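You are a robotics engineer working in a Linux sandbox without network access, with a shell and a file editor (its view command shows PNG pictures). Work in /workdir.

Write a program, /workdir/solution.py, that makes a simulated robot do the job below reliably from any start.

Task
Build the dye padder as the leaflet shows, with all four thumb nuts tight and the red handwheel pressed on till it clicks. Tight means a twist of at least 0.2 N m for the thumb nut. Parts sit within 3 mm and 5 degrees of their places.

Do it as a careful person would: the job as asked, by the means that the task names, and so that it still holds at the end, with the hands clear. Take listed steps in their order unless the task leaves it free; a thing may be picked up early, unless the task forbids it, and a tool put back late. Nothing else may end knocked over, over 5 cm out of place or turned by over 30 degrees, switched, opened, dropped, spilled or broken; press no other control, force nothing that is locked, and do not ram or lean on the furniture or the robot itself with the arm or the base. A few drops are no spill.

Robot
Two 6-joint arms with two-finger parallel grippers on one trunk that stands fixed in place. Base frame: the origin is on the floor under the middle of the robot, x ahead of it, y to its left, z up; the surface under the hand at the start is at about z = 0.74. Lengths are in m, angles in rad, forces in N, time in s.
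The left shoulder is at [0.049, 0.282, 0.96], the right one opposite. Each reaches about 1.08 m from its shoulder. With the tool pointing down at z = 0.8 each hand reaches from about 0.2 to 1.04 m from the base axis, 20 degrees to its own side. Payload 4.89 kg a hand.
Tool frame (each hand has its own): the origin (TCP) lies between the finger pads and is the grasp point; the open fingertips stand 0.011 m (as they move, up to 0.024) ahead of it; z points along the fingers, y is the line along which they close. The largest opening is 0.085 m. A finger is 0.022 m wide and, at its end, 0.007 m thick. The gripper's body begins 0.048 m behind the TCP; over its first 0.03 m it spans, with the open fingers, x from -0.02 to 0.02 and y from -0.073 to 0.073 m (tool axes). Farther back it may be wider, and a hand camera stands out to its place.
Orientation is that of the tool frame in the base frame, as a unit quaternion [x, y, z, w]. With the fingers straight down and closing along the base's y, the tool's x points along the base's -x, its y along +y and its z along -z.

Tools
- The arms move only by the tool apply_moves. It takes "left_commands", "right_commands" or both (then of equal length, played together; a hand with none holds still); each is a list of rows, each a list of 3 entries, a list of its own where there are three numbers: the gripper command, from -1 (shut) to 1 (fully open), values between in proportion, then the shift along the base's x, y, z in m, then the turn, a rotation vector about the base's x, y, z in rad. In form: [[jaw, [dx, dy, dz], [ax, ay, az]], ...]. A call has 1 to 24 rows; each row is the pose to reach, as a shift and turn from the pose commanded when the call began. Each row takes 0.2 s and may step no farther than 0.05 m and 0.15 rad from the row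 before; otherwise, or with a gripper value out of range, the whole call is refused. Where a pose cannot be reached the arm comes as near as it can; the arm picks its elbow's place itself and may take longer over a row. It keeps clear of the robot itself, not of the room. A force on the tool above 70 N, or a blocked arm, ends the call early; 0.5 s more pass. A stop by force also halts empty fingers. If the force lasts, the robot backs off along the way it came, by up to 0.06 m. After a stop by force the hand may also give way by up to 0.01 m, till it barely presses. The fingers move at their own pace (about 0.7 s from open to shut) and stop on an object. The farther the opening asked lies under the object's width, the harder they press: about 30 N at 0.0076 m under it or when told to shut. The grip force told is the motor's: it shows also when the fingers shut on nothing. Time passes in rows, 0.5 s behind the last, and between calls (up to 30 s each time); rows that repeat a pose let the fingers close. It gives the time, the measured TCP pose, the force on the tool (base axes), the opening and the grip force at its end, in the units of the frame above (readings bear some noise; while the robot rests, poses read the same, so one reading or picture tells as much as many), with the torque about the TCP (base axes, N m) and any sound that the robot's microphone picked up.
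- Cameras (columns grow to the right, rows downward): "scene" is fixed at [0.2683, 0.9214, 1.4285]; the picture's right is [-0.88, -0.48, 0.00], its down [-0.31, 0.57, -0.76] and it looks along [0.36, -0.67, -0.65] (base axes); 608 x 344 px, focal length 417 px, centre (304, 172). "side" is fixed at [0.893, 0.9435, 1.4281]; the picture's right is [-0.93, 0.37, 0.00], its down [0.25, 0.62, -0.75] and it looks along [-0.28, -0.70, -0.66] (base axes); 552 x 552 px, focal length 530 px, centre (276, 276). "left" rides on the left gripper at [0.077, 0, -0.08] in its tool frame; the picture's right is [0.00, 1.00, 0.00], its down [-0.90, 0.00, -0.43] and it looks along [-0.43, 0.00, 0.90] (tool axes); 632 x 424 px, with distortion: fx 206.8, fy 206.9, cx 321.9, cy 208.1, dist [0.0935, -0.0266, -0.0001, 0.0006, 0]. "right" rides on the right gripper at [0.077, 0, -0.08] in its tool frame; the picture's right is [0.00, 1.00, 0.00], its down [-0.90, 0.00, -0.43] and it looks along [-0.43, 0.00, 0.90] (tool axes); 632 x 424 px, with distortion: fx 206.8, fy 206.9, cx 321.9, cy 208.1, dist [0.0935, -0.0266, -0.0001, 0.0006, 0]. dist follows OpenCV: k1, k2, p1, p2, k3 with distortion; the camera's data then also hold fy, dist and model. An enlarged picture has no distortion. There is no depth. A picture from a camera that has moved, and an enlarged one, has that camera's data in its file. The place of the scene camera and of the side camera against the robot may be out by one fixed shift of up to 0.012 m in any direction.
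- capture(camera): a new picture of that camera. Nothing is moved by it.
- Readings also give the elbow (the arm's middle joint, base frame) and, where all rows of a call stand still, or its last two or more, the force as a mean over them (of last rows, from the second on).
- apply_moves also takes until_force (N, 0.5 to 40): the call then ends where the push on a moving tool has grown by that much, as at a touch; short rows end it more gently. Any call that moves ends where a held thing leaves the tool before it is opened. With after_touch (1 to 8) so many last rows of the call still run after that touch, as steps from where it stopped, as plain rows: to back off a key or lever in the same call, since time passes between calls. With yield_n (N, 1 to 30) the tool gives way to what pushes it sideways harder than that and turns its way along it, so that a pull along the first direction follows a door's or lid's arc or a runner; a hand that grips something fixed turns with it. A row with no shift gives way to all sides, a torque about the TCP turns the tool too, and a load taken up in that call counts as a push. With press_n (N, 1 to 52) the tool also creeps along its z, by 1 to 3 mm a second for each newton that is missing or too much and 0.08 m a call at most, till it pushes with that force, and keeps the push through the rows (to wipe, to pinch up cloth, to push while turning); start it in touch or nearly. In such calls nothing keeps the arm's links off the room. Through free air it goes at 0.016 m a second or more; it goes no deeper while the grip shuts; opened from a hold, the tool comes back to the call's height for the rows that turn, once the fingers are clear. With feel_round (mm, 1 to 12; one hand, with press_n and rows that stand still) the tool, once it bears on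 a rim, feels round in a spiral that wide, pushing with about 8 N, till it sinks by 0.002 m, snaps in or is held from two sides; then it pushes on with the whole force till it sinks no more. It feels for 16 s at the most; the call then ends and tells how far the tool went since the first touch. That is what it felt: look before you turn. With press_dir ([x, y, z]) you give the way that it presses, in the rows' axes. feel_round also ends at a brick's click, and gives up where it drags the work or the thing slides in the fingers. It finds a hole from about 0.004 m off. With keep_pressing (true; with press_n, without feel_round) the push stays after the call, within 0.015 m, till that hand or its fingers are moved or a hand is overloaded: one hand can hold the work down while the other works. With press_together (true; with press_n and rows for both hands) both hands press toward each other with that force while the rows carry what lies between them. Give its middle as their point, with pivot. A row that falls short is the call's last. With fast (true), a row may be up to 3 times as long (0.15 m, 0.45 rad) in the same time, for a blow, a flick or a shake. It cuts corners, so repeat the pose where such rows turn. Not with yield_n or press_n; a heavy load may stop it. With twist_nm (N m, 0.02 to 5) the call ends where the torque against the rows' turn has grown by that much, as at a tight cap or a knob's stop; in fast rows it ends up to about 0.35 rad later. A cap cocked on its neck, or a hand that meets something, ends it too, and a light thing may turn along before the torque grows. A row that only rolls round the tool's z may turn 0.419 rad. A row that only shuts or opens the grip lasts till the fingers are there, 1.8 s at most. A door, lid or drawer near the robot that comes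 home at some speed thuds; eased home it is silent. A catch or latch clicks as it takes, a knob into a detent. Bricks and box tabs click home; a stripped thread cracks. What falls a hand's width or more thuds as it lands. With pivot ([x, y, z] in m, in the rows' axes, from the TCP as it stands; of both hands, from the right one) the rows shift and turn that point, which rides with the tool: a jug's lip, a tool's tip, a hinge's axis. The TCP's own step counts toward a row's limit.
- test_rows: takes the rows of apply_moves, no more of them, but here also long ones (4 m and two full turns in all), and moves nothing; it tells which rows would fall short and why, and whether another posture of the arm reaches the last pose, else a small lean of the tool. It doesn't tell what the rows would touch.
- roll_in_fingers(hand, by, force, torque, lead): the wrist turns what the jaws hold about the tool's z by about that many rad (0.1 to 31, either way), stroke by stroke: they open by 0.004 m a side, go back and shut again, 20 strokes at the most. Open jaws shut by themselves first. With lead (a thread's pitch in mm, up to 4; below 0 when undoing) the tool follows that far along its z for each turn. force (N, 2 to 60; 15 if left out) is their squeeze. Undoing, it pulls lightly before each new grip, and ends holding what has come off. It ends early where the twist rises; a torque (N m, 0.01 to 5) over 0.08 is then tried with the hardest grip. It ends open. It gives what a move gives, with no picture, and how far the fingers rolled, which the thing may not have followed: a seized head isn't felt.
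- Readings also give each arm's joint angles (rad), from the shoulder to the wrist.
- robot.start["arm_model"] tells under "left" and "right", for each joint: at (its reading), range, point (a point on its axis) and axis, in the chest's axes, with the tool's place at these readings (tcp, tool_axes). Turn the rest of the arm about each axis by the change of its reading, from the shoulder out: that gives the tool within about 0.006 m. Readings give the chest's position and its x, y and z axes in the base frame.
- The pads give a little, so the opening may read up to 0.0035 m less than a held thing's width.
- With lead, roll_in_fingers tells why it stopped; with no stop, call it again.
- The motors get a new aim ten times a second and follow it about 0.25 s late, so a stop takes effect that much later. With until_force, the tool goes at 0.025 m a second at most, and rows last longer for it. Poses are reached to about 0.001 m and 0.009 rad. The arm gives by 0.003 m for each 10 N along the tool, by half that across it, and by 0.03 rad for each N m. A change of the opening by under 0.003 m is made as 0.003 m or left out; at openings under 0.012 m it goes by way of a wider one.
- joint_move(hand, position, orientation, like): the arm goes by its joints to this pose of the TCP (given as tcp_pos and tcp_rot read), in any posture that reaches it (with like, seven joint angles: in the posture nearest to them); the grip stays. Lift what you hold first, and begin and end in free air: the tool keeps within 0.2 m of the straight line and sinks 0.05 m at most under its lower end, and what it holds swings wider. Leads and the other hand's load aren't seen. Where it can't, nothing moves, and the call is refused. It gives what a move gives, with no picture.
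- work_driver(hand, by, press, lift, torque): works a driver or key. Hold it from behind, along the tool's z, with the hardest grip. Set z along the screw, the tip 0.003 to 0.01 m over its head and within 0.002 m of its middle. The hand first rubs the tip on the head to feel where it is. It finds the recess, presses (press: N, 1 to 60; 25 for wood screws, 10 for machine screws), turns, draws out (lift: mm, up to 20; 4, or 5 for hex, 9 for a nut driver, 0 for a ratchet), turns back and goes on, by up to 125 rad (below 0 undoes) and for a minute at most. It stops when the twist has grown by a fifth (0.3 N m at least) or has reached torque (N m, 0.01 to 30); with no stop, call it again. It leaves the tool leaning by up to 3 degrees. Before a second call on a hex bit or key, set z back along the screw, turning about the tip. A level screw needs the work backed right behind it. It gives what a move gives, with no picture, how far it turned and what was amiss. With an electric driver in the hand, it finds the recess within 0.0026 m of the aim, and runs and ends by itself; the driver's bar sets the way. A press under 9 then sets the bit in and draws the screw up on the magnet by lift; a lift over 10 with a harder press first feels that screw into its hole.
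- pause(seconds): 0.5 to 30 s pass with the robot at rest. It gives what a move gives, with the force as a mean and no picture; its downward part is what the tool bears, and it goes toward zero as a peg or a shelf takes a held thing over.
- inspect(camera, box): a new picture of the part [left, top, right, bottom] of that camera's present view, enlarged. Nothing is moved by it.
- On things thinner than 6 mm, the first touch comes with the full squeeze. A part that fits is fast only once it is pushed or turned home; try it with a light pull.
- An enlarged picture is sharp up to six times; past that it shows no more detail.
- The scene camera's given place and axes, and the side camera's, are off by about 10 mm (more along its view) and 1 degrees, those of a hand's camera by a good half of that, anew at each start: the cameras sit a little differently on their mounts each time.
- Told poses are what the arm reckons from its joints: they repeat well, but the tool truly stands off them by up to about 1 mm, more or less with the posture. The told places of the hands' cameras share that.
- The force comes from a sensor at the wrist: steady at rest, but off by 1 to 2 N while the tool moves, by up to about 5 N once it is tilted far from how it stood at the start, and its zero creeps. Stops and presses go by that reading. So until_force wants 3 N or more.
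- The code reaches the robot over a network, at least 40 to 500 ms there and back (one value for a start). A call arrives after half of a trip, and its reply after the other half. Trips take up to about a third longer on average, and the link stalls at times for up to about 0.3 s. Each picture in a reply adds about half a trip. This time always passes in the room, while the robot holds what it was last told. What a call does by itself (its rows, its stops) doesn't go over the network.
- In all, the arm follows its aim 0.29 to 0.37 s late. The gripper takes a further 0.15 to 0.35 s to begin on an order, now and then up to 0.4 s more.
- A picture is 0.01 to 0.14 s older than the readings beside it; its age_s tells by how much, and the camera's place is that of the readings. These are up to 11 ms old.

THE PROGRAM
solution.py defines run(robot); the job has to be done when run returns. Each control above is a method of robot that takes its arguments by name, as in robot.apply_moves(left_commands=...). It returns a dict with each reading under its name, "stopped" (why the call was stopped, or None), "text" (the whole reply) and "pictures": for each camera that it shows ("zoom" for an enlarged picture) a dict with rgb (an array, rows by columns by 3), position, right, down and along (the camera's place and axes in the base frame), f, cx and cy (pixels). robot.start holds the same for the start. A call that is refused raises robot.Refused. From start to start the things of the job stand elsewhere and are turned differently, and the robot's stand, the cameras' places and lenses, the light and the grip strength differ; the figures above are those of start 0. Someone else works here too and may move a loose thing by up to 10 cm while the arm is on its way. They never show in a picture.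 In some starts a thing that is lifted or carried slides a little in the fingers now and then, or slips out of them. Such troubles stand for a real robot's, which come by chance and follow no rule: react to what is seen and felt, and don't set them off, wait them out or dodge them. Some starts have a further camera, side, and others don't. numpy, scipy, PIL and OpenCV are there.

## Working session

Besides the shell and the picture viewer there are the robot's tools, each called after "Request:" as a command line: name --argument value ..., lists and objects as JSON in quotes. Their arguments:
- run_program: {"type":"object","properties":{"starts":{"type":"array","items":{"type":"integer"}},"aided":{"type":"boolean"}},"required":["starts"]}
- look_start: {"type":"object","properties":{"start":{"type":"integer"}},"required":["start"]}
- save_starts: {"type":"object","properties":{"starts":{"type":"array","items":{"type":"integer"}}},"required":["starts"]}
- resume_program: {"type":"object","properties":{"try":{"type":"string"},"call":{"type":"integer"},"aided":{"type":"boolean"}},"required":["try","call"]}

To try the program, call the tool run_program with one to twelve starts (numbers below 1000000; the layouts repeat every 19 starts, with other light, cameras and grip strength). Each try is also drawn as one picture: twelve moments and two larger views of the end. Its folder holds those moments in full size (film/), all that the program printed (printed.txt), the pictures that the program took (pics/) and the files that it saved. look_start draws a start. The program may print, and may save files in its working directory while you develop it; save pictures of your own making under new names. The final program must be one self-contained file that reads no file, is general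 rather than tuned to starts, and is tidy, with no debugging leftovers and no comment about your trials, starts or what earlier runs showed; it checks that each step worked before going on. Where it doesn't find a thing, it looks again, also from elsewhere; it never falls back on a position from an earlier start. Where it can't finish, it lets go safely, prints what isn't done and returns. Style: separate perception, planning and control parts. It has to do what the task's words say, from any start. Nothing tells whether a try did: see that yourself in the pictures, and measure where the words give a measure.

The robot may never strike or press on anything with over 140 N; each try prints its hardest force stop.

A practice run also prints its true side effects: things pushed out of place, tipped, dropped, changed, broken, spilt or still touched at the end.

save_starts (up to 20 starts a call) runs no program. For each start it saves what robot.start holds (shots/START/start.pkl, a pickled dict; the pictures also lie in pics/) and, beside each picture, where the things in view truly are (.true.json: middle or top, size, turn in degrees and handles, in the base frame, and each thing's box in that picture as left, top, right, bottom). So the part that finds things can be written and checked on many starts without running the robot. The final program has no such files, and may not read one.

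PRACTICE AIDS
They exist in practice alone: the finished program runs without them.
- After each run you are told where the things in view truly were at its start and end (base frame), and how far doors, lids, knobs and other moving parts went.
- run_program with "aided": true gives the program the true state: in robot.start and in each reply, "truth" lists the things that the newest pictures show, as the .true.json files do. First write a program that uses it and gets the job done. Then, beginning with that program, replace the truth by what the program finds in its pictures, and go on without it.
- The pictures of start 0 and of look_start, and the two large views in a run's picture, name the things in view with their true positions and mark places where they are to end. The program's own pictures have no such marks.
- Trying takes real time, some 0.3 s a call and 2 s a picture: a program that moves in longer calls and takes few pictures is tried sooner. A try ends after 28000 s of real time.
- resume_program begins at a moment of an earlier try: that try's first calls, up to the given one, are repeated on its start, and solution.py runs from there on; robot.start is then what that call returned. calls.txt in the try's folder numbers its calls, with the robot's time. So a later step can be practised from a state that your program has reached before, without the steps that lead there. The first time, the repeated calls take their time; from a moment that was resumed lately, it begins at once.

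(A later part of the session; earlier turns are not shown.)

```bash
cd /workdir && cat src/40_paths.py src/42_grasps.py src/44_drag.py src/50_hand.py
```

```text
# ---------------------------------------------------------------------------------------------
# Planning: paths and views
# ---------------------------------------------------------------------------------------------

TRAVEL_MARGIN = 0.018


def drawn_back(tool, distance):
    return shifted(tool, -distance * tool[:3, 2])


def between(side, start, goal, step, turn=0.135):
    """Tool poses on the straight way to the goal; the wrist rolls the way round that its range allows."""
    ends = []
    for tool in (start, goal):
        arm, (lean, yaw) = Arm(side, tool), lean_and_yaw(tool)
        ends.append(np.r_[tool[:3, 3], lean, arm.heading + arm.roll + wrap(yaw - arm.heading - arm.roll)])
    way = ends[1] - ends[0]
    count = int(max(np.linalg.norm(way[:3]) / step, (np.linalg.norm(way[3:6]) + abs(way[6])) / turn)) + 1
    return [tool_pose(row[:3], row[6], row[3:6]) for row in np.linspace(*ends, count + 1)[1:]]


def tool_gaps(scene, tool, opening, held, enough):
    """The distances from the gripper and from what it holds to everything else."""
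    yield from scene.gaps(gripper(tool, opening), enough)
    if held:
        yield from scene.gaps(Thing(held.kind, tool @ held.pose), enough)


def plan_travel(scene, side, start, goal, opening, held):
    """Corners of a clear path: straight if that will do, else over the things and, if need be, nearer the robot."""
    def gaps(tool):
        return tool_gaps(scene, tool, opening, held, TRAVEL_MARGIN)

    def is_clear(first, second, margin):
        return all(scene.suits(Arm(side, tool)) and all(gap >= margin for gap in gaps(tool))
                   for tool in between(side, first, second, 0.02))

    def over(end, height, margin):
        inward = unit((arm_root(side) - end[:3, 3]) * [1, 1, 0])
        for shift, lean in ((0, 0), (0.05, 0), (0.12, 0), (0, 0.3), (0.05, 0.3), (0.12, 0.3)):
            top = nudged(end, np.r_[max(height - end[2, 3], 0) * EZ + shift * inward, lean * np.cross(EZ, inward)])
            if is_clear(end, top, margin):
                return top
        return None

    if is_clear(start, goal, TRAVEL_MARGIN - 3 * MM):
        return [goal]
    margins = [min(gaps(end)) - 2 * MM for end in (start, goal)]
    for margin in (TRAVEL_MARGIN - 3 * MM, max(min(margins), 3 * MM)):
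        for height in np.arange(max(start[2, 3], goal[2, 3]), 1.15, 0.03):
            corners = [over(end, height, min(least, margin)) for end, least in zip((start, goal), margins)]
            if all(corner is not None for corner in corners) and is_clear(*corners, margin):
                return corners + [goal]
    raise OutOfReach("there is no clear way for the arm")


def plan_views(scene, side, points, held):
    """Up to three tool poses from which the hand's camera sees the points from near by and from different sides."""
    middle, best = (points.min(0) + points.max(0)) / 2, []
    distance = 0.15 + 0.8 * np.linalg.norm(points - middle, axis=1).max()
    for farther, turn, lean in itertools.product((0, 0.04, 0.1), (0, 0.5, -0.5, 1, -1), (0, 0.35)):
        yaw = Arm(side, tool_pose(middle)).heading + turn
        axes = tool_pose((0, 0, 0), yaw, -lean * level(yaw + np.pi / 2))[:3, :3]
        tools = [pose(middle - axes @ ((distance + farther) * unit(sight) + CAMERA_MOUNT[:3, 3]), axes)
                 for sight in ((-0.1, -0.45, 1), (-0.5, 0, 1), (-0.1, 0.45, 1))]
        tools = [tool for tool in tools if scene.suits(Arm(side, tool))
                 and min(tool_gaps(scene, tool, FULL_OPENING, held, TRAVEL_MARGIN)) >= TRAVEL_MARGIN]
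        best = max(best, tools, key=len)
        if len(best) == 3:
            break
    return best


# ---------------------------------------------------------------------------------------------
# Planning: grasps
# ---------------------------------------------------------------------------------------------

SLACK, TIGHT, STEEPEST_LEAN = 4 * MM, 1 * MM, np.radians(62)


class Grasp(NamedTuple):
    """The tool's pose in a part's frame, and the part's width there."""
    tool: np.ndarray
    width: float
    cost: float

    @property
    def opening(self):
        return min(max(self.width + 2 * SLACK, 0.014), FULL_OPENING)


class Transfer(NamedTuple):
    """How a hand takes a part and the pose in which it sets it down."""
    cost: float
    side: int
    grasp: Grasp
    pick: np.ndarray
    goal: np.ndarray


@functools.cache
def grasps_of(kind):
    """All grasps of a kind; those cost least whose pads bear widely, deeply and near the part's middle."""
    grasps = []
    for face, axis in kind.pinches:
        centre, half, closing = face[:3], face[3:6], np.eye(3)[axis]
        spots = half * list(itertools.product(*[[0] if k == axis else spread(2 * half[k], MM) for k in range(3)]))
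        for angle in np.arange(24) * np.pi / 12:
            approach = rot(angle * closing) @ np.roll(closing, 1)
            across = np.cross(closing, approach)
            for offset in (0, -0.012, 0.012) if (spots @ across).max() > 0.025 else (0,):
                under = spots[np.abs(spots @ across - offset) < 9 * MM]
                depths = under @ approach - (under @ approach).min()
                for bite in np.array([6, 8, 10, 13, 17, 22, 28]) * MM:
                    bearing = under[depths < bite - 2 * MM]
                    cost = (2 * MM / np.sqrt(bearing.var(0).sum()) + 2 * MM / bite + 10 * abs(offset)
                            + 5 * np.linalg.norm(bearing.mean(0)))
                    tcp = centre + offset * across + ((under @ approach).min() + bite - tip_ahead(2 * half[axis])) * approach
                    grasps += [Grasp(pose(tcp, np.c_[way * across, way * closing, approach]), 2 * half[axis], cost)
                               for way in ((1,) if kind.is_round else (1, -1))]
                    if bite > depths.max() + 9 * MM:
                        break
    return grasps


def same_poses(kind, place):
    """The poses in which a part looks as it does in that one."""
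    poses = place @ kind.alike
    if not kind.is_round:
        return poses
    return np.array([T @ pose(axes=rot((heading(T[2]) + step * np.pi / 12) * EZ)) for T in poses for step in range(24)])


def finger_gaps(scene, tool, grasp, way, without):
    """The room round the gripper when it opens at a tool pose, and when it moves what it holds along way from there."""
    for back in (0, 0.012, 0.04):
        yield from scene.gaps(gripper(drawn_back(tool, back), grasp.opening), SLACK)
    for out in (0, 0.012, 0.03):
        yield from scene.gaps(gripper(shifted(tool, out * unit(way)), grasp.width), SLACK, without)


def hold_cost(scene, side, tool, grasp, way, without):
    """The cost of holding a part at a tool pose and of moving it along way from there; infinite if it can't be done."""
    arms = [Arm(side, end) for end in (tool, drawn_back(tool, 0.04), shifted(tool, way))]
    if not all(scene.suits(arm, 0.012) for arm in arms):
        return np.inf
    least = SLACK
    for gap in finger_gaps(scene, tool, grasp, way, without):
        if gap < TIGHT:
            return np.inf
        least = min(least, gap)
    return 100 * (SLACK - least) + 0.03 * abs(arms[0].roll) + 3 * max(arms[2].span - 0.72, 0)


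def plan_transfer(scene, side, part, goals, way, steepest=STEEPEST_LEAN):
    """The cheapest way for one hand to bring a part to one of the goal poses, coming from along way; or None."""
    grasps = grasps_of(part.kind)
    approaches = np.array([grasp.tool[:3, 2] for grasp in grasps])
    ends = [(same_poses(part.kind, part.pose), 0.04 * EZ, part), (np.array(goals), way, None)]
    leans = [np.arccos(np.clip(-approaches @ poses[:, 2, :3].T, -1, 1)) for poses, *_ in ends]
    leans = [np.where(leans[0] < STEEPEST_LEAN, 0.6 * leans[0], np.inf), np.where(leans[1] < steepest, leans[1], np.inf)]
    bounds = leans[0].min(1) + leans[1].min(1) + [grasp.cost for grasp in grasps]
    best = Transfer(np.inf, side, None, None, None)
    for n in np.argsort(bounds):
        if bounds[n] >= best.cost:
            break
        total, chosen = bounds[n], []
        for (poses, leaving, without), lean in zip(ends, leans):
            extra, place = best.cost - total, None
            for k in np.argsort(lean[n], kind="stable"):
                if lean[n, k] == np.inf or lean[n, k] - lean[n].min() >= extra:
                    break
                cost = lean[n, k] - lean[n].min() + hold_cost(scene, side, poses[k] @ grasps[n].tool, grasps[n], leaving, without)
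                if cost < extra:
                    extra, place = cost, poses[k]
            if place is None:
                break
            total, chosen = total + extra, chosen + [place]
        else:
            best = Transfer(total, side, grasps[n], chosen[0] @ grasps[n].tool, chosen[1])
    return best if best.grasp else None


def entry(scene, seat):
    """The shift from a seat to where its part is clear of the posts, or of the shaft."""
    if seat.kind is WHEEL:
        return 0.024 * scene.base.pose[:3, 0]
    return (TABLE_Z + (POST_TOP + 6) * MM - scene.seated(seat).hull()[:, 2].min()) * EZ


def plan_mounting(scene, side, part, seat):
    """A transfer of a part to its seat. A nut is held square, so that the wrist can turn it."""
    goals = same_poses(part.kind, scene.seated(seat).pose)
    return plan_transfer(scene, side, part, goals, entry(scene, seat), 0.05 if part.kind is NUT else STEEPEST_LEAN)


def can_insert(scene, held, width, seat, goal):
    """Whether a part can be brought to the goal in its seat as it now lies in the fingers."""
    grasp = Grasp(inverse(held.pose), width, 0)
    return min(finger_gaps(scene, goal @ grasp.tool, grasp, entry(scene, seat), None)) > -MM


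def resting_places(scene, part, seat):
    """Poses for a part on a free spot that both hands reach, for each way it can lie; those most like its seat first."""
    reach = np.max([np.linalg.norm(MAP_POINTS[..., :2] - arm_root(side)[:2], axis=-1) for side in (-1, 1)], axis=0)
    room = np.minimum(scene.room(scene.things(part)), scene.room(scene.padder()) - 0.02)
    worth = np.minimum(room, 0.1) - np.maximum(reach - 0.8, 0) - np.maximum(0.34 - MAP_POINTS[..., 0], 0) - 0.02 * reach
    spot, kind = MAP_POINTS[np.unravel_index(worth.argmax(), MAP_SHAPE)], part.kind
    ups = same_poses(kind, seat.pose)[:, 2, :3]
    for rest in sorted(kind.rests, key=lambda rest: -(ups @ rest[2]).max()):
        place = spot - (kind.shape.hull @ rest[2]).min() * EZ
        yaws = [0] if kind.is_round and abs(rest[2, 2]) > 0.99 else np.arange(12) * np.pi / 6
        yield [T for yaw in yaws for T in same_poses(kind, pose(place, rot(yaw * EZ) @ rest))[::2 if kind.is_round else 1]]


def plan_turning(scene, side, part, seat):
    """A transfer to a free spot, where the part lies as nearly as can be as it will in its seat; or None."""
    transfers = (plan_transfer(scene, side, part, goals, 0.04 * EZ) for goals in resting_places(scene, part, seat))
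    return next((transfer for transfer in transfers if transfer), None)


def plan_laying_down(scene, side, held, width, seat):
    """A pose on a free spot for a part that is in the hand already; or None."""
    grasp = Grasp(inverse(held.pose), width, 0)
    for goals in resting_places(scene, held, seat):
        for goal in sorted(goals, key=lambda goal: (goal @ grasp.tool)[2, 2]):
            if hold_cost(scene, side, goal @ grasp.tool, grasp, 0.04 * EZ, None) < np.inf:
                return goal
    return None


# ---------------------------------------------------------------------------------------------
# Planning: drawing the base to where both hands reach it
# ---------------------------------------------------------------------------------------------

HITCH = 0.147
POST_SPOTS = np.array(POSTS) @ [MM, 1j * MM]
PLATE_RIM = BASE.shape.hull[BASE.shape.hull[:, 2] < MM][::3, :2] @ [1, 1j]


def cells_of(spots):
    return map_cells(np.stack([spots.real, spots.imag], axis=-1))


def trail(middle, turn, post, ends, steps):
    """How the base follows a post that is drawn straight to each of ends. Places and turns are complex numbers."""
    start = middle + turn * post
    ahead, path = np.full(ends.shape, turn * post / abs(post)), []
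    for step in range(1, steps + 1):
        ahead = HITCH * ahead + (ends - start) / steps
        ahead /= np.abs(ahead)
        turns = ahead * abs(post) / post
        path.append((start + (ends - start) * step / steps - turns * post, turns))


def site_cost(room, middles, turns):
    """How badly the base stands for the work; zero where all is well."""
    posts = middles[..., None] + turns[..., None] * POST_SPOTS
    reach = np.max([np.abs(posts - arm_root(side)[:2] @ [1, 1j]).max(-1) for side in (-1, 1)], axis=0)
    clear = room[cells_of(middles[..., None] + turns[..., None] * PLATE_RIM)].min(-1)
    return (10 * np.maximum(reach - 0.8, 0) + 10 * np.maximum(0.03 - clear, 0)
            + 10 * np.maximum(0.31 - posts.real.min(-1), 0))


def pulls(room, middle, turn):
    """The pulls that keep the base clear of all else, best first: cost, post, its end, the base's place and turn."""
    grid = np.arange(-0.4, 0.41, 0.02)
    shifts = (grid[:, None] + 1j * grid).ravel()
    margin = min(0.012, room[cells_of(middle + turn * PLATE_RIM)].min() - MM)
    options = []
    for post in POST_SPOTS:
        ends = middle + turn * post + shifts[(np.abs(np.angle(shifts / (turn * post))) < 1.9) & (np.abs(shifts) > 0.03)]
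        middles, turns = trail(middle, turn, post, ends, 20).transpose(1, 0, 2)
        clear = room[cells_of(middles[..., None] + turns[..., None] * PLATE_RIM)].min((0, 2))
        costs = (site_cost(room, middles[-1], turns[-1]) + 0.2 * np.abs(ends - middle - turn * post)
                 + 3 * np.maximum(0.03 - clear, 0))
        options += [(costs[n], post, ends[n], middles[-1, n], turns[-1, n]) for n in np.flatnonzero(clear >= margin)]
    return sorted(options, key=lambda option: option[0])


def plan_pull(scene):
    """A hand's side and its tool poses for drawing the base to a better place; None if it stands well enough."""
    room, base = scene.room(scene.things(scene.base)), scene.base.pose
    middle, turn = base[:2, 3] @ [1, 1j], base[:2, 0] @ [1, 1j]
    now = site_cost(room, np.array(middle), np.array(turn))
    if now < 0.25:
        return None
    for cost, post, end, *_ in pulls(room, middle, turn)[:200]:
        if cost > now - 0.05:
            break
        steps = int(abs(end - middle - turn * post) / 0.01) + 1
        path = [(middle, turn)] + list(trail(middle, turn, post, np.array([end]), steps)[..., 0])
        ahead = np.angle(sum((end - middle - turn * post) / t for _, t in path))
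        for side, yaw in itertools.product((1, -1), (ahead - np.pi / 2, ahead + np.pi / 2)):
            grip = tool_pose((post.real, post.imag, (POST_TOP - 32) * MM), yaw)
            tools = [pose((m.real, m.imag, TABLE_Z), rot(np.angle(t) * EZ)) @ grip for m, t in path]
            if (all(scene.suits(Arm(side, tool)) for tool in tools + [drawn_back(tools[0], 0.08), drawn_back(tools[-1], 0.08)])
                    and all(min(scene.gaps(gripper(tool, 0.024), SLACK, scene.base)) >= SLACK for tool in tools[::3])):
                return side, tools
    return None


# ---------------------------------------------------------------------------------------------
# Control: one hand
# ---------------------------------------------------------------------------------------------

ROWS_PER_CALL = 24
NUT_TORQUE = 0.3


class Hand:
    """An arm with its gripper and camera. tool is where it stands; held is a thing with its pose in the tool's frame."""

    def __init__(self, robot, name):
        self.robot, self.name, self.side = robot, name, SIDES[name]
        self.lens = robot.start["pictures"][name]
        self.mount, self.white = CAMERA_MOUNT, np.ones(3)
        self.jaw, self.held, self.bias, self.heard = 1.0, None, np.zeros(3), ""
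        self.note(robot.start)
        self.tool = self.reading

    def note(self, reply):
        self.reading = pose(reply[self.name + "_tcp_pos"] + self.bias,
                            Rotation.from_quat(reply[self.name + "_tcp_rot"]).as_matrix())
        self.opening = float(np.clip(reply[self.name + "_gripper_width"], 0, FULL_OPENING))
        self.grips = self.opening > 1.5 * MM and reply[self.name + "_grasp_force"] > 0.8
        self.heard += str(reply.get("heard") or "")
        return reply

    def carried(self):
        return Thing(self.held.kind, self.tool @ self.held.pose)

    def play(self, tools, **options):
        """One call of the robot's moves. Returns why it was stopped, if it was."""
        rows = [[self.jaw, step[:3].tolist(), step[3:].tolist()] for step in (difference(self.tool, T) for T in tools)]
        stopped = self.note(self.robot.apply_moves(**{self.name + "_commands": rows}, **options))["stopped"] or ""
        start, self.tool = self.tool, self.reading
        if "as was asked" in stopped:
            way = unit((tools[-1] - start)[:3, 3])
            self.tool = shifted(start, way * ((self.reading - start)[:3, 3] @ way))
        if self.held and not self.grips:
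            name, self.held = self.held.kind.name, None
            raise Trouble(f"the {name} slipped out of the fingers")
        return stopped

    def follow(self, tools, **options):
        """Moves through tool poses. Tells whether a touch stopped the tool on the way."""
        for _ in range(len(tools) // ROWS_PER_CALL + 4):
            rows = tools[:ROWS_PER_CALL]
            stopped = self.play(rows, **options)
            off = difference(self.reading, rows[-1])
            if "left the tool" in stopped and self.grips:
                tools = tools[nearest(rows, self.reading):]
                continue
            if stopped and options:
                return True
            if stopped:
                break
            if np.linalg.norm(off[:3]) > 0.012 or np.linalg.norm(off[3:]) > 0.1:
                raise OutOfReach(f"the {self.name} arm fell short")
            self.tool, tools = rows[-1], tools[ROWS_PER_CALL:]
            if not tools:
                return False
        raise Trouble(f"the {self.name} arm was held up: {stopped}")

    def feel_round(self, way, radius):
        """Bears lightly along way and feels round till what is held sinks in."""
        self.play([self.tool] * 2, press_n=8, feel_round=radius / MM, press_dir=way.tolist())

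    def move(self, *corners, step=0.045):
        tools = [self.tool]
        for corner in corners:
            tools += between(self.side, tools[-1], corner, step) + [corner]
        self.follow(tools[1:])

    def feel(self, goal, step, force=5.0):
        """Moves straight towards the goal in steps of that length. Tells whether it touched something."""
        return self.follow(between(self.side, self.tool, goal, step), until_force=force)

    def set_jaws(self, opening):
        jaw = float(np.clip(2 * opening / FULL_OPENING - 1, -1, 1))
        if jaw != self.jaw:
            self.jaw = jaw
            self.follow([self.tool])

    def close(self, opening):
        """Closes the jaws to that opening and lets them settle. Tells whether they grip something."""
        self.set_jaws(opening)
        self.follow([self.tool] * 2)
        return self.grips

    def release(self, opening):
        self.held = None
        self.set_jaws(opening)

    def screw(self, turn):
        """Turns the nut between the jaws by up to that much. Tells whether it is tight; the jaws end open."""
        reply = self.note(self.robot.roll_in_fingers(hand=self.name, by=turn, torque=NUT_TORQUE, lead=PITCH / MM))
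        self.tool, self.jaw = self.reading, 2 * self.opening / FULL_OPENING - 1
        return "torque asked" in (reply["stopped"] or "")

    def inspect(self, box):
        data = self.robot.inspect(camera=self.name, box=[int(edge) for edge in box])["pictures"]["zoom"]
        picture = Picture(data, self.mount, self.white, self.opening)
        self.bias += 0.3 * (picture.tool[:3, 3] - self.reading[:3, 3])
        self.tool = self.reading = picture.tool
        return picture

    def look(self, points, margin):
        """A picture that is enlarged to just show the points and that much around them."""
        seen = apply(inverse(self.tool @ self.mount), points)
        depth = np.maximum(seen[:, 2:], 0.03)
        flat = np.concatenate([(seen[:, :2] + way * margin) / depth for way in (-1, 1)])
        square, (first, second, *_) = np.minimum(dot(flat, flat), 2.5)[:, None], self.lens["dist"]
        pixels = flat * (1 + first * square + second * square ** 2) * self.lens["f"] + [self.lens["cx"], self.lens["cy"]]
        size = np.array(self.lens["rgb"].shape[1::-1])
        low, high = np.clip([pixels.min(0), pixels.max(0)], 0, size)
        half = size / 2 * max(((high - low) / size).max(), 1 / 6)
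        middle = np.clip((low + high) / 2, half, size - half)
        return self.inspect(np.r_[middle - half, middle + half])
```

```bash
cd /workdir && cat src/30_pictures.py src/35_fit.py src/39_scene.py
```

```text
# ---------------------------------------------------------------------------------------------
# Perception: pictures and the hand cameras' true mounts
# ---------------------------------------------------------------------------------------------

class Picture:
    """An enlarged, undistorted picture of a hand camera."""

    def __init__(self, data, mount, white, opening):
        self.rgb, self.white = data["rgb"], white
        self.f = data["f"]
        self.lens = np.array([[self.f, 0, data["cx"] - 0.5], [0, self.f, data["cy"] - 0.5], [0, 0, 1]])
        axes = Rotation.from_matrix(np.c_[data["right"], data["down"], data["along"]]).as_matrix()
        self.tool = pose(data["position"], axes) @ inverse(CAMERA_MOUNT)
        self.opening = opening
        self.camera = self.tool @ mount
        self.eye = self.camera[:3, 3]
        self.matrix = self.lens @ inverse(self.camera)[:3]
        self.size = self.rgb.shape[1::-1]

    def project(self, points):
        q = points @ self.matrix[:, :3].T + self.matrix[:, 3]
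        return q[..., :2] / np.maximum(q[..., 2:], 1e-3)

    def covers(self, pixels, margin=0):
        return np.all((pixels >= margin) & (pixels <= np.subtract(self.size, 1 + margin)), axis=-1)

    def rays(self, pixels):
        return unit(np.c_[pixels, np.ones(len(pixels))] @ np.linalg.inv(self.matrix[:, :3]).T)

    def colour_share(self, colour):
        tones = cv2.resize(self.rgb, None, fx=0.5, fy=0.5, interpolation=cv2.INTER_AREA) / self.white.astype(np.float32)
        return cv2.resize(colour_share(tones, colour).astype(np.float32), self.size)

    def plan_view(self, image, corner, cell, shape):
        """An image of this picture, laid on the level plane through corner: rows go along x, columns along y."""
        to_pixels = self.matrix @ np.array([[0, cell, corner[0]], [cell, 0, corner[1]], [0, 0, corner[2]], [0, 0, 1]])
        return cv2.warpPerspective(image, to_pixels, shape[::-1], flags=cv2.INTER_LINEAR | cv2.WARP_INVERSE_MAP,
                                   borderMode=cv2.BORDER_REPLICATE), \
            cv2.warpPerspective(np.ones(image.shape[:2], np.uint8), to_pixels, shape[::-1],
                                flags=cv2.INTER_NEAREST | cv2.WARP_INVERSE_MAP) > 0


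def grain(image, fine, coarse):
    """The fine pattern of an image, without its shading."""
    grey = np.log(cv2.cvtColor(image, cv2.COLOR_RGB2GRAY).astype(np.float32) + 20)
    return cv2.GaussianBlur(grey, (0, 0), fine) - cv2.GaussianBlur(grey, (0, 0), coarse)


def match_patches(first, second, half=20, reach=26):
    """Places in one plan view and the places where they are found again in another."""
    (a, a_seen), (b, b_seen) = first, second
    a_seen = ndimage.minimum_filter(a_seen, 2 * half + 9, mode="constant")
    b_seen = ndimage.minimum_filter(b_seen, 2 * half + 29, mode="constant")
    wide, pairs = half + reach, []
    for i, j in itertools.product(range(wide, len(a) - wide, 24), repeat=2):
        if not (a_seen[i, j] and b_seen[i, j]):
            continue
        likeness = cv2.matchTemplate(b[i - wide:i + wide + 1, j - wide:j + wide + 1],
                                     a[i - half:i + half + 1, j - half:j + half + 1], cv2.TM_CCOEFF_NORMED)
        _, best, _, (col, row) = cv2.minMaxLoc(likeness)
        if best < 0.45 or min(row, col) < 3 or max(row, col) > 2 * reach - 3:
            continue
        q = likeness[row - 1:row + 2, col - 1:col + 2]
        mixed = (q[2, 2] + q[0, 0] - q[0, 2] - q[2, 0]) / 4
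        bend = -np.array([[q[2, 1] + q[0, 1] - 2 * best, mixed], [mixed, q[1, 2] + q[1, 0] - 2 * best]])
        weak, strong = np.linalg.eigvalsh(bend)
        if weak > 0.25 * strong:
            rest = np.linalg.solve(bend, [(q[2, 1] - q[0, 1]) / 2, (q[1, 2] - q[1, 0]) / 2])
            pairs.append([[i, j], [i + row - reach + rest[0], j + col - reach + rest[1]]])
    return np.array(pairs, float).reshape(-1, 2, 2)


def find_mount(pictures, middle):
    """The camera's place on the tool at which the table's grain falls alike in all pictures."""
    cell, count = 0.7 * MM, 760
    corner = np.r_[middle[:2] - cell * count / 2, TABLE_Z]
    views = [p.plan_view(p.rgb, corner, cell, (count, count)) for p in pictures]
    views = [(grain(image, 1, 8), seen) for image, seen in views]
    owners, rays = [], []
    for pair in itertools.combinations(range(len(pictures)), 2):
        spots = corner + np.insert(match_patches(views[pair[0]], views[pair[1]]) * cell, 2, 0, axis=2)
        rays.append(np.stack([(spots[:, k] - pictures[n].eye) @ pictures[n].camera[:3, :3]
                              for k, n in enumerate(pair)], axis=1))
        owners += [pair] * len(spots)
    if len(owners) < 300:
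        raise Trouble("a hand's camera sees too little of the table's grain")
    rays, owners = np.concatenate(rays), np.array(owners)
    told = np.array([p.camera for p in pictures])

    def gaps(x):
        cameras = (told @ pose(x[:3], rot(x[3:6])))[owners]
        ways, eyes = np.einsum("nkij,nkj->nki", cameras[..., :3, :3], rays), cameras[..., :3, 3]
        spots = eyes + ways * (TABLE_Z + x[6] - eyes[..., 2:]) / ways[..., 2:]
        return (spots[:, 0] - spots[:, 1])[:, :2]

    x, leeway = np.zeros(7), np.r_[[0.01] * 3, [0.02] * 3, 0.001]
    for scale in np.array([8, 4, 2, 1, 0.6, 0.4, 0.4]) * MM:
        weight = 1 / (1 + (gaps(x) ** 2).sum(1, keepdims=True) / scale ** 2) / (0.004)
        x = least_squares(lambda x: np.r_[(gaps(x) * weight).ravel(), x / leeway], x, x_scale=MM, max_nfev=4).x
    if np.sum(np.linalg.norm(gaps(x), axis=1) < 0.6 * MM) < 250:
        raise Trouble("the pictures of a hand's camera do not agree")
    return inverse(pictures[0].tool) @ told[0] @ pose(x[:3], rot(x[3:6]))


# ---------------------------------------------------------------------------------------------
# Perception: fitting a shape to the edges in pictures
# ---------------------------------------------------------------------------------------------

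HUES = {"yellow": (-105, -63), "orange": (-85, -25), "red": (-25, 25), "blue": (100, 160), "green": (-178, -125)}


def score_of(thing):
    return thing.score


def ramp(value, zero, one):
    return np.clip((value - zero) / (one - zero), 0, 1)


def colour_share(tones, colour):
    """How surely each tone (the table's being white) is of that colour, from 0 to 1."""
    red, green, blue = np.moveaxis(np.log(tones + 0.02), -1, 0)
    a, b = red - green, blue - green
    if colour == "black":
        return ramp(np.maximum(green, red), np.log(0.8), np.log(0.63)) * ramp(np.hypot(a, b), 0.3, 0.2)
    hue, (low, high) = np.degrees(np.arctan2(b, a)), HUES[colour]
    return ramp(np.hypot(a, b), 0.2, 0.35) * ramp(np.minimum(hue - low, high - hue), -3, 3)


def visible_outline(picture, thing, screens):
    """The thing's outline in the base frame, without what the fingers and the screening things hide."""
    points, across, border = thing.kind.shape.outline(apply(inverse(thing.pose), picture.eye))
    points, across = apply(thing.pose, points), across @ thing.pose[:3, :3].T
    seen = np.flatnonzero(picture.covers(picture.project(points), 4))
    in_picture, starts = len(seen), points + 3 * MM * unit(picture.eye - points)
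    sight = thing.position - picture.eye
    hiders = [gripper(picture.tool, picture.opening, whole=False)]
    for other in screens:
        offset = other.position - picture.eye
        if other is not thing and np.linalg.norm(offset - np.clip(offset @ sight / (sight @ sight), 0, 1) * sight) \
                < other.kind.shape.radius + thing.kind.shape.radius:
            hiders.append(other)
    for other in hiders:
        back = inverse(other.pose)
        seen = seen[~other.kind.shape.hides(apply(back, starts[seen]), apply(back, picture.eye), 0.8 * MM)]
    return points[seen], across[seen], border[seen], in_picture


def trace_edges(picture, thing, reach, screens):
    """For each outline point: the picture's edges on a short line across it, by offset and strength."""
    points, across, border, in_picture = visible_outline(picture, thing, screens)
    if len(points) < 3:
        return None
    pixel = np.linalg.norm(points - picture.eye, axis=1).mean() / picture.f
    step = max(0.8 * pixel, reach / 7)
    along = np.cross(across, unit(points - picture.eye))
    spots = (points[:, None, None] + np.arange(-9, 10)[:, None, None] * step * across[:, None, None]
             + np.array([-1.5, 0, 1.5])[:, None] * step * along[:, None, None])
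    pixels = picture.project(spots).astype(np.float32).reshape(len(points), -1, 2)
    tones = cv2.remap(picture.rgb, pixels, None, cv2.INTER_LINEAR, borderMode=cv2.BORDER_REPLICATE)
    tones = tones.reshape(len(points), -1, 3, 3).mean(2) / picture.white
    slope = np.linalg.norm(tones[:, 2:] - tones[:, :-2], axis=2) / (tones.mean((1, 2))[:, None] + 0.25)
    before, peak, after = slope[:, :-2], slope[:, 1:-1], slope[:, 2:]
    offsets = step * (np.arange(-7, 8) + np.clip((after - before) / (4 * peak - 2 * (before + after) + 1e-9), -1, 1))
    strength = (peak >= before) * (peak > after) * np.maximum(peak - 0.02, 0) / (peak + 0.08)
    if thing.kind.colour:
        share = colour_share(tones, thing.kind.colour)
        inner, outer = share[:, :-4], share[:, 4:]
        agrees = np.where(border[:, None], inner * (1 - 0.4 * outer), 0.6 * np.maximum(inner, outer))
        coloured = thing.kind.shape.is_coloured(apply(inverse(thing.pose), points))
        strength *= 0.25 + 0.75 * np.where(coloured[:, None], agrees, 0.6)
    return points, across, offsets, strength, np.full(len(points), np.hypot(0.5 * pixel, 0.25 * MM)), [in_picture]


def fit(thing, pictures, screens=(), reaches=(6, 3, 1.5), leeway=FREE, axes=np.eye(3)):
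    """The thing moved to where its outline lies on the pictures' edges, with a score from 0 to 1 for the match.

    leeway tells how far it may shift along and turn about the given axes; reaches are in mm.
    """
    found = Thing(thing.kind, thing.pose)
    prior = np.kron(np.eye(2), axes.T) / leeway[:, None]
    for reach in np.multiply(reaches, MM):
        traces = [t for t in (trace_edges(p, found, reach, screens) for p in pictures) if t]
        if not traces:
            return Thing(thing.kind, thing.pose)
        points, across, offsets, strength, blur, in_picture = (np.concatenate(column) for column in zip(*traces))
        levers = np.c_[across, np.cross(points - found.position, across)]
        drift, step, rows = difference(thing.pose, found.pose), np.zeros(6), np.arange(len(points))
        for window in np.array([0.7, 0.5, 0.35, 0.25, 0.2]) * reach:
            width = np.maximum(window, 1.2 * blur)
            match = strength * np.exp(-0.5 * ((offsets - (levers @ step)[:, None]) / width[:, None]) ** 2)
            best = match.argmax(1)
            weight = match[rows, best] / (4 * np.hypot(blur, window / 2) ** 2)
            step = np.linalg.solve(levers.T @ (levers * weight[:, None]) + prior.T @ prior,
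                                   levers.T @ (weight * offsets[rows, best]) - prior.T @ prior @ drift)
        found.pose = nudged(found.pose, step)
    miss = (offsets - (levers @ step)[:, None]) / (1.5 * blur[:, None])
    matched = (ramp(strength, 0, 0.45) * np.exp(-0.5 * miss ** 2)).max(1)
    bearings = (across @ np.transpose([level(n * np.pi / 8) for n in range(8)])) ** 2
    found.score = matched.sum() / (len(points) + 5)
    found.weakest = (matched @ bearings / (bearings.sum(0) + 1e-3)).min()
    found.seen = len(points) / in_picture.sum()
    return found


def refind(scene, part, pictures):
    """A part near where it was last seen, also if it lies in another way there; None if it is gone."""
    kind, screens = part.kind, scene.things(part)
    fits = [fit(way, pictures, screens, leeway=kind.leeway) for way in both_ways(part)]
    best = max(fits + hunt(kind, spots_round(part, 0.02), pictures, screens), key=score_of)
    best = fit(best, pictures, screens, (2, 1), kind.leeway)
    floor = TABLE_Z + TRAY_HEIGHT * any(tray.distance(best.middle() * [1, 1, 0] + TABLE_Z * EZ) < MM for tray in scene.trays)
    best.pose = shifted(best.pose, np.clip(floor - best.hull()[:, 2].min(), 0, 5 * MM) * EZ)
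    return best if best.score > GOOD_SCORE and best.seen > 0.35 else None


def refit_base(scene, pictures, screens, reaches=(6, 3, 1.5, 1)):
    """The base near where it was last seen, or None if the pictures do not show it there."""
    found = fit(scene.base, pictures, scene.things(scene.base) + screens, reaches, FLAT)
    return found if found.score > 0.62 and found.seen > 0.15 else None


def find_seated(scene, seat, way, pictures):
    """The part that is in a seat or along way from it, or None. Also brings the base's pose up to date."""
    scene.base.pose = (refit_base(scene, pictures, [scene.seated(seat)]) or scene.base).pose
    places = [shifted(scene.seated(seat).pose, share * way) for share in np.linspace(0, 1, int(np.linalg.norm(way) / 0.007) + 1)]
    part = max((fit(guess, pictures, scene.things(), (6, 3, 1.5, 1))
                for place in places for guess in both_ways(Thing(seat.kind, place))), key=score_of)
    return part if part.score > SURE_SCORE and part.seen > 0.15 else None


def refit_held(part, picture, screens, shifts):
    """A part in the fingers; it is taken to have stayed as it was unless the picture speaks for one of the shifts."""
    def fitted(shift, leeway):
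        return fit(Thing(part.kind, shifted(part.pose, shift)), [picture], screens, (4, 2, 1), leeway, picture.tool[:3, :3])

    stayed, slid = fitted(0, HELD_FAST), max((fitted(shift, IN_HAND) for shift in shifts), key=score_of)
    return stayed if stayed.score > slid.score - 0.05 else slid


def search_held(part, picture):
    """A part that has slid or turned far in the fingers."""
    tool = picture.tool
    moves = itertools.product((-0.008, 0, 0.008), (-0.008, 0, 0.008, 0.016), (-0.3, 0, 0.3))
    guesses = [Thing(part.kind, tool @ pose((x, 0, z), rot(turn * EY)) @ inverse(tool) @ part.pose) for x, z, turn in moves]
    return max((fit(guess, [picture], (), (6, 3, 1.5, 1), IN_HAND, tool[:3, :3]) for guess in guesses), key=score_of)


def tray_on(plate, pictures):
    """The tray whose pegs or saddles show on that plate."""
    return max((fit(way, best_views(pictures, plate.position, 8), (), (1.5,), FLAT / 30)
                for kind in (PEG_TRAY, SADDLE_TRAY) for way in both_ways(Thing(kind, plate.pose))),
               key=score_of)


def highest_around(heights, radius):
    size = 2 * round(radius / MAP_CELL) + 1
    return cv2.dilate(heights, cv2.getStructuringElement(cv2.MORPH_ELLIPSE, (size, size)))


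class Scene:
    """What is known of the table and the things on it. ground holds the heights of all that has no model."""

    def __init__(self):
        self.table = np.ones(MAP_SHAPE, bool)
        self.ground = self.high_ground = np.full(MAP_SHAPE, TABLE_Z)
        self.base, self.trays, self.loose, self.filled = None, [], [], []

    def seated(self, seat):
        return Thing(seat.kind, self.base.pose @ seat.pose)

    def empty_seats(self):
        return LEAFLET[len(self.filled):]

    def padder(self):
        return [self.base] + [self.seated(seat) for seat in self.filled] if self.base else []

    def things(self, without=None):
        return [thing for thing in self.padder() + self.trays + self.loose if thing is not without]

    def read(self, rows):
        """Finds everything anew in rows of pictures that were taken side by side."""
        pictures = [picture for row in rows for picture in row]
        heights = height_map([pair for row in rows for pair in zip(row, row[1:])])
        leaflet = find_leaflet(heights)
        self.table = table_top(heights)
        region = self.table & (leaflet == 0)
        bases = find_plates(BASE, PLATE * MM, pictures, region, [])
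        if not bases:
            raise Trouble("the base is not to be seen")
        self.base = bases[0]
        plates = find_plates(TRAY, TRAY_HEIGHT, pictures, region, self.padder())[:2]
        self.trays = [tray_on(plate, pictures) for plate in plates]
        self.loose = find_parts({seat.kind for seat in self.empty_seats()}, pictures, region, self.padder() + plates)
        known = self.things() + [self.seated(seat) for seat in self.empty_seats()[:1]]
        rest = np.where(footprint(known, 12 * MM), 0, heights).astype(np.float32)
        rest = ndimage.grey_opening(np.where(rest > TABLE_Z + 7 * MM, rest, TABLE_Z), 3)
        self.ground = np.maximum(highest_around(rest, 3 * MM), highest_around(leaflet, 10 * MM))
        self.high_ground = highest_around(self.ground, 0.05)

    def gaps(self, body, enough, without=None):
        """The distances, up to enough, from a moving body to the ground and to each thing."""
        points = body.hull()
        yield (points[:, 2] - self.ground[map_cells(points)]).min()
        for thing in self.things(without):
            yield body.gap(thing, enough)

    def suits(self, arm, spare=0.0):
        """Whether an arm reaches its pose with its wrist clear of everything, and with that much to spare."""
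        room = 0.07 + spare / 3
        low = arm.joints[arm.joints[:, 2] < TABLE_Z + POST_TOP * MM + room]
        return (arm.spare > spare and np.all(arm.joints[:, 2] > self.high_ground[map_cells(arm.joints)] + room)
                and (not len(low) or all(thing.distance(low).min() > room for thing in self.things())))

    def room(self, things):
        """For each map cell: how far it is from those things, from what has no model and from the table's edge."""
        free = self.table & (self.ground < TABLE_Z + 4 * MM) & ~footprint(things)
        return cv2.distanceTransform(free.astype(np.uint8), cv2.DIST_L2, 5) * MAP_CELL
```

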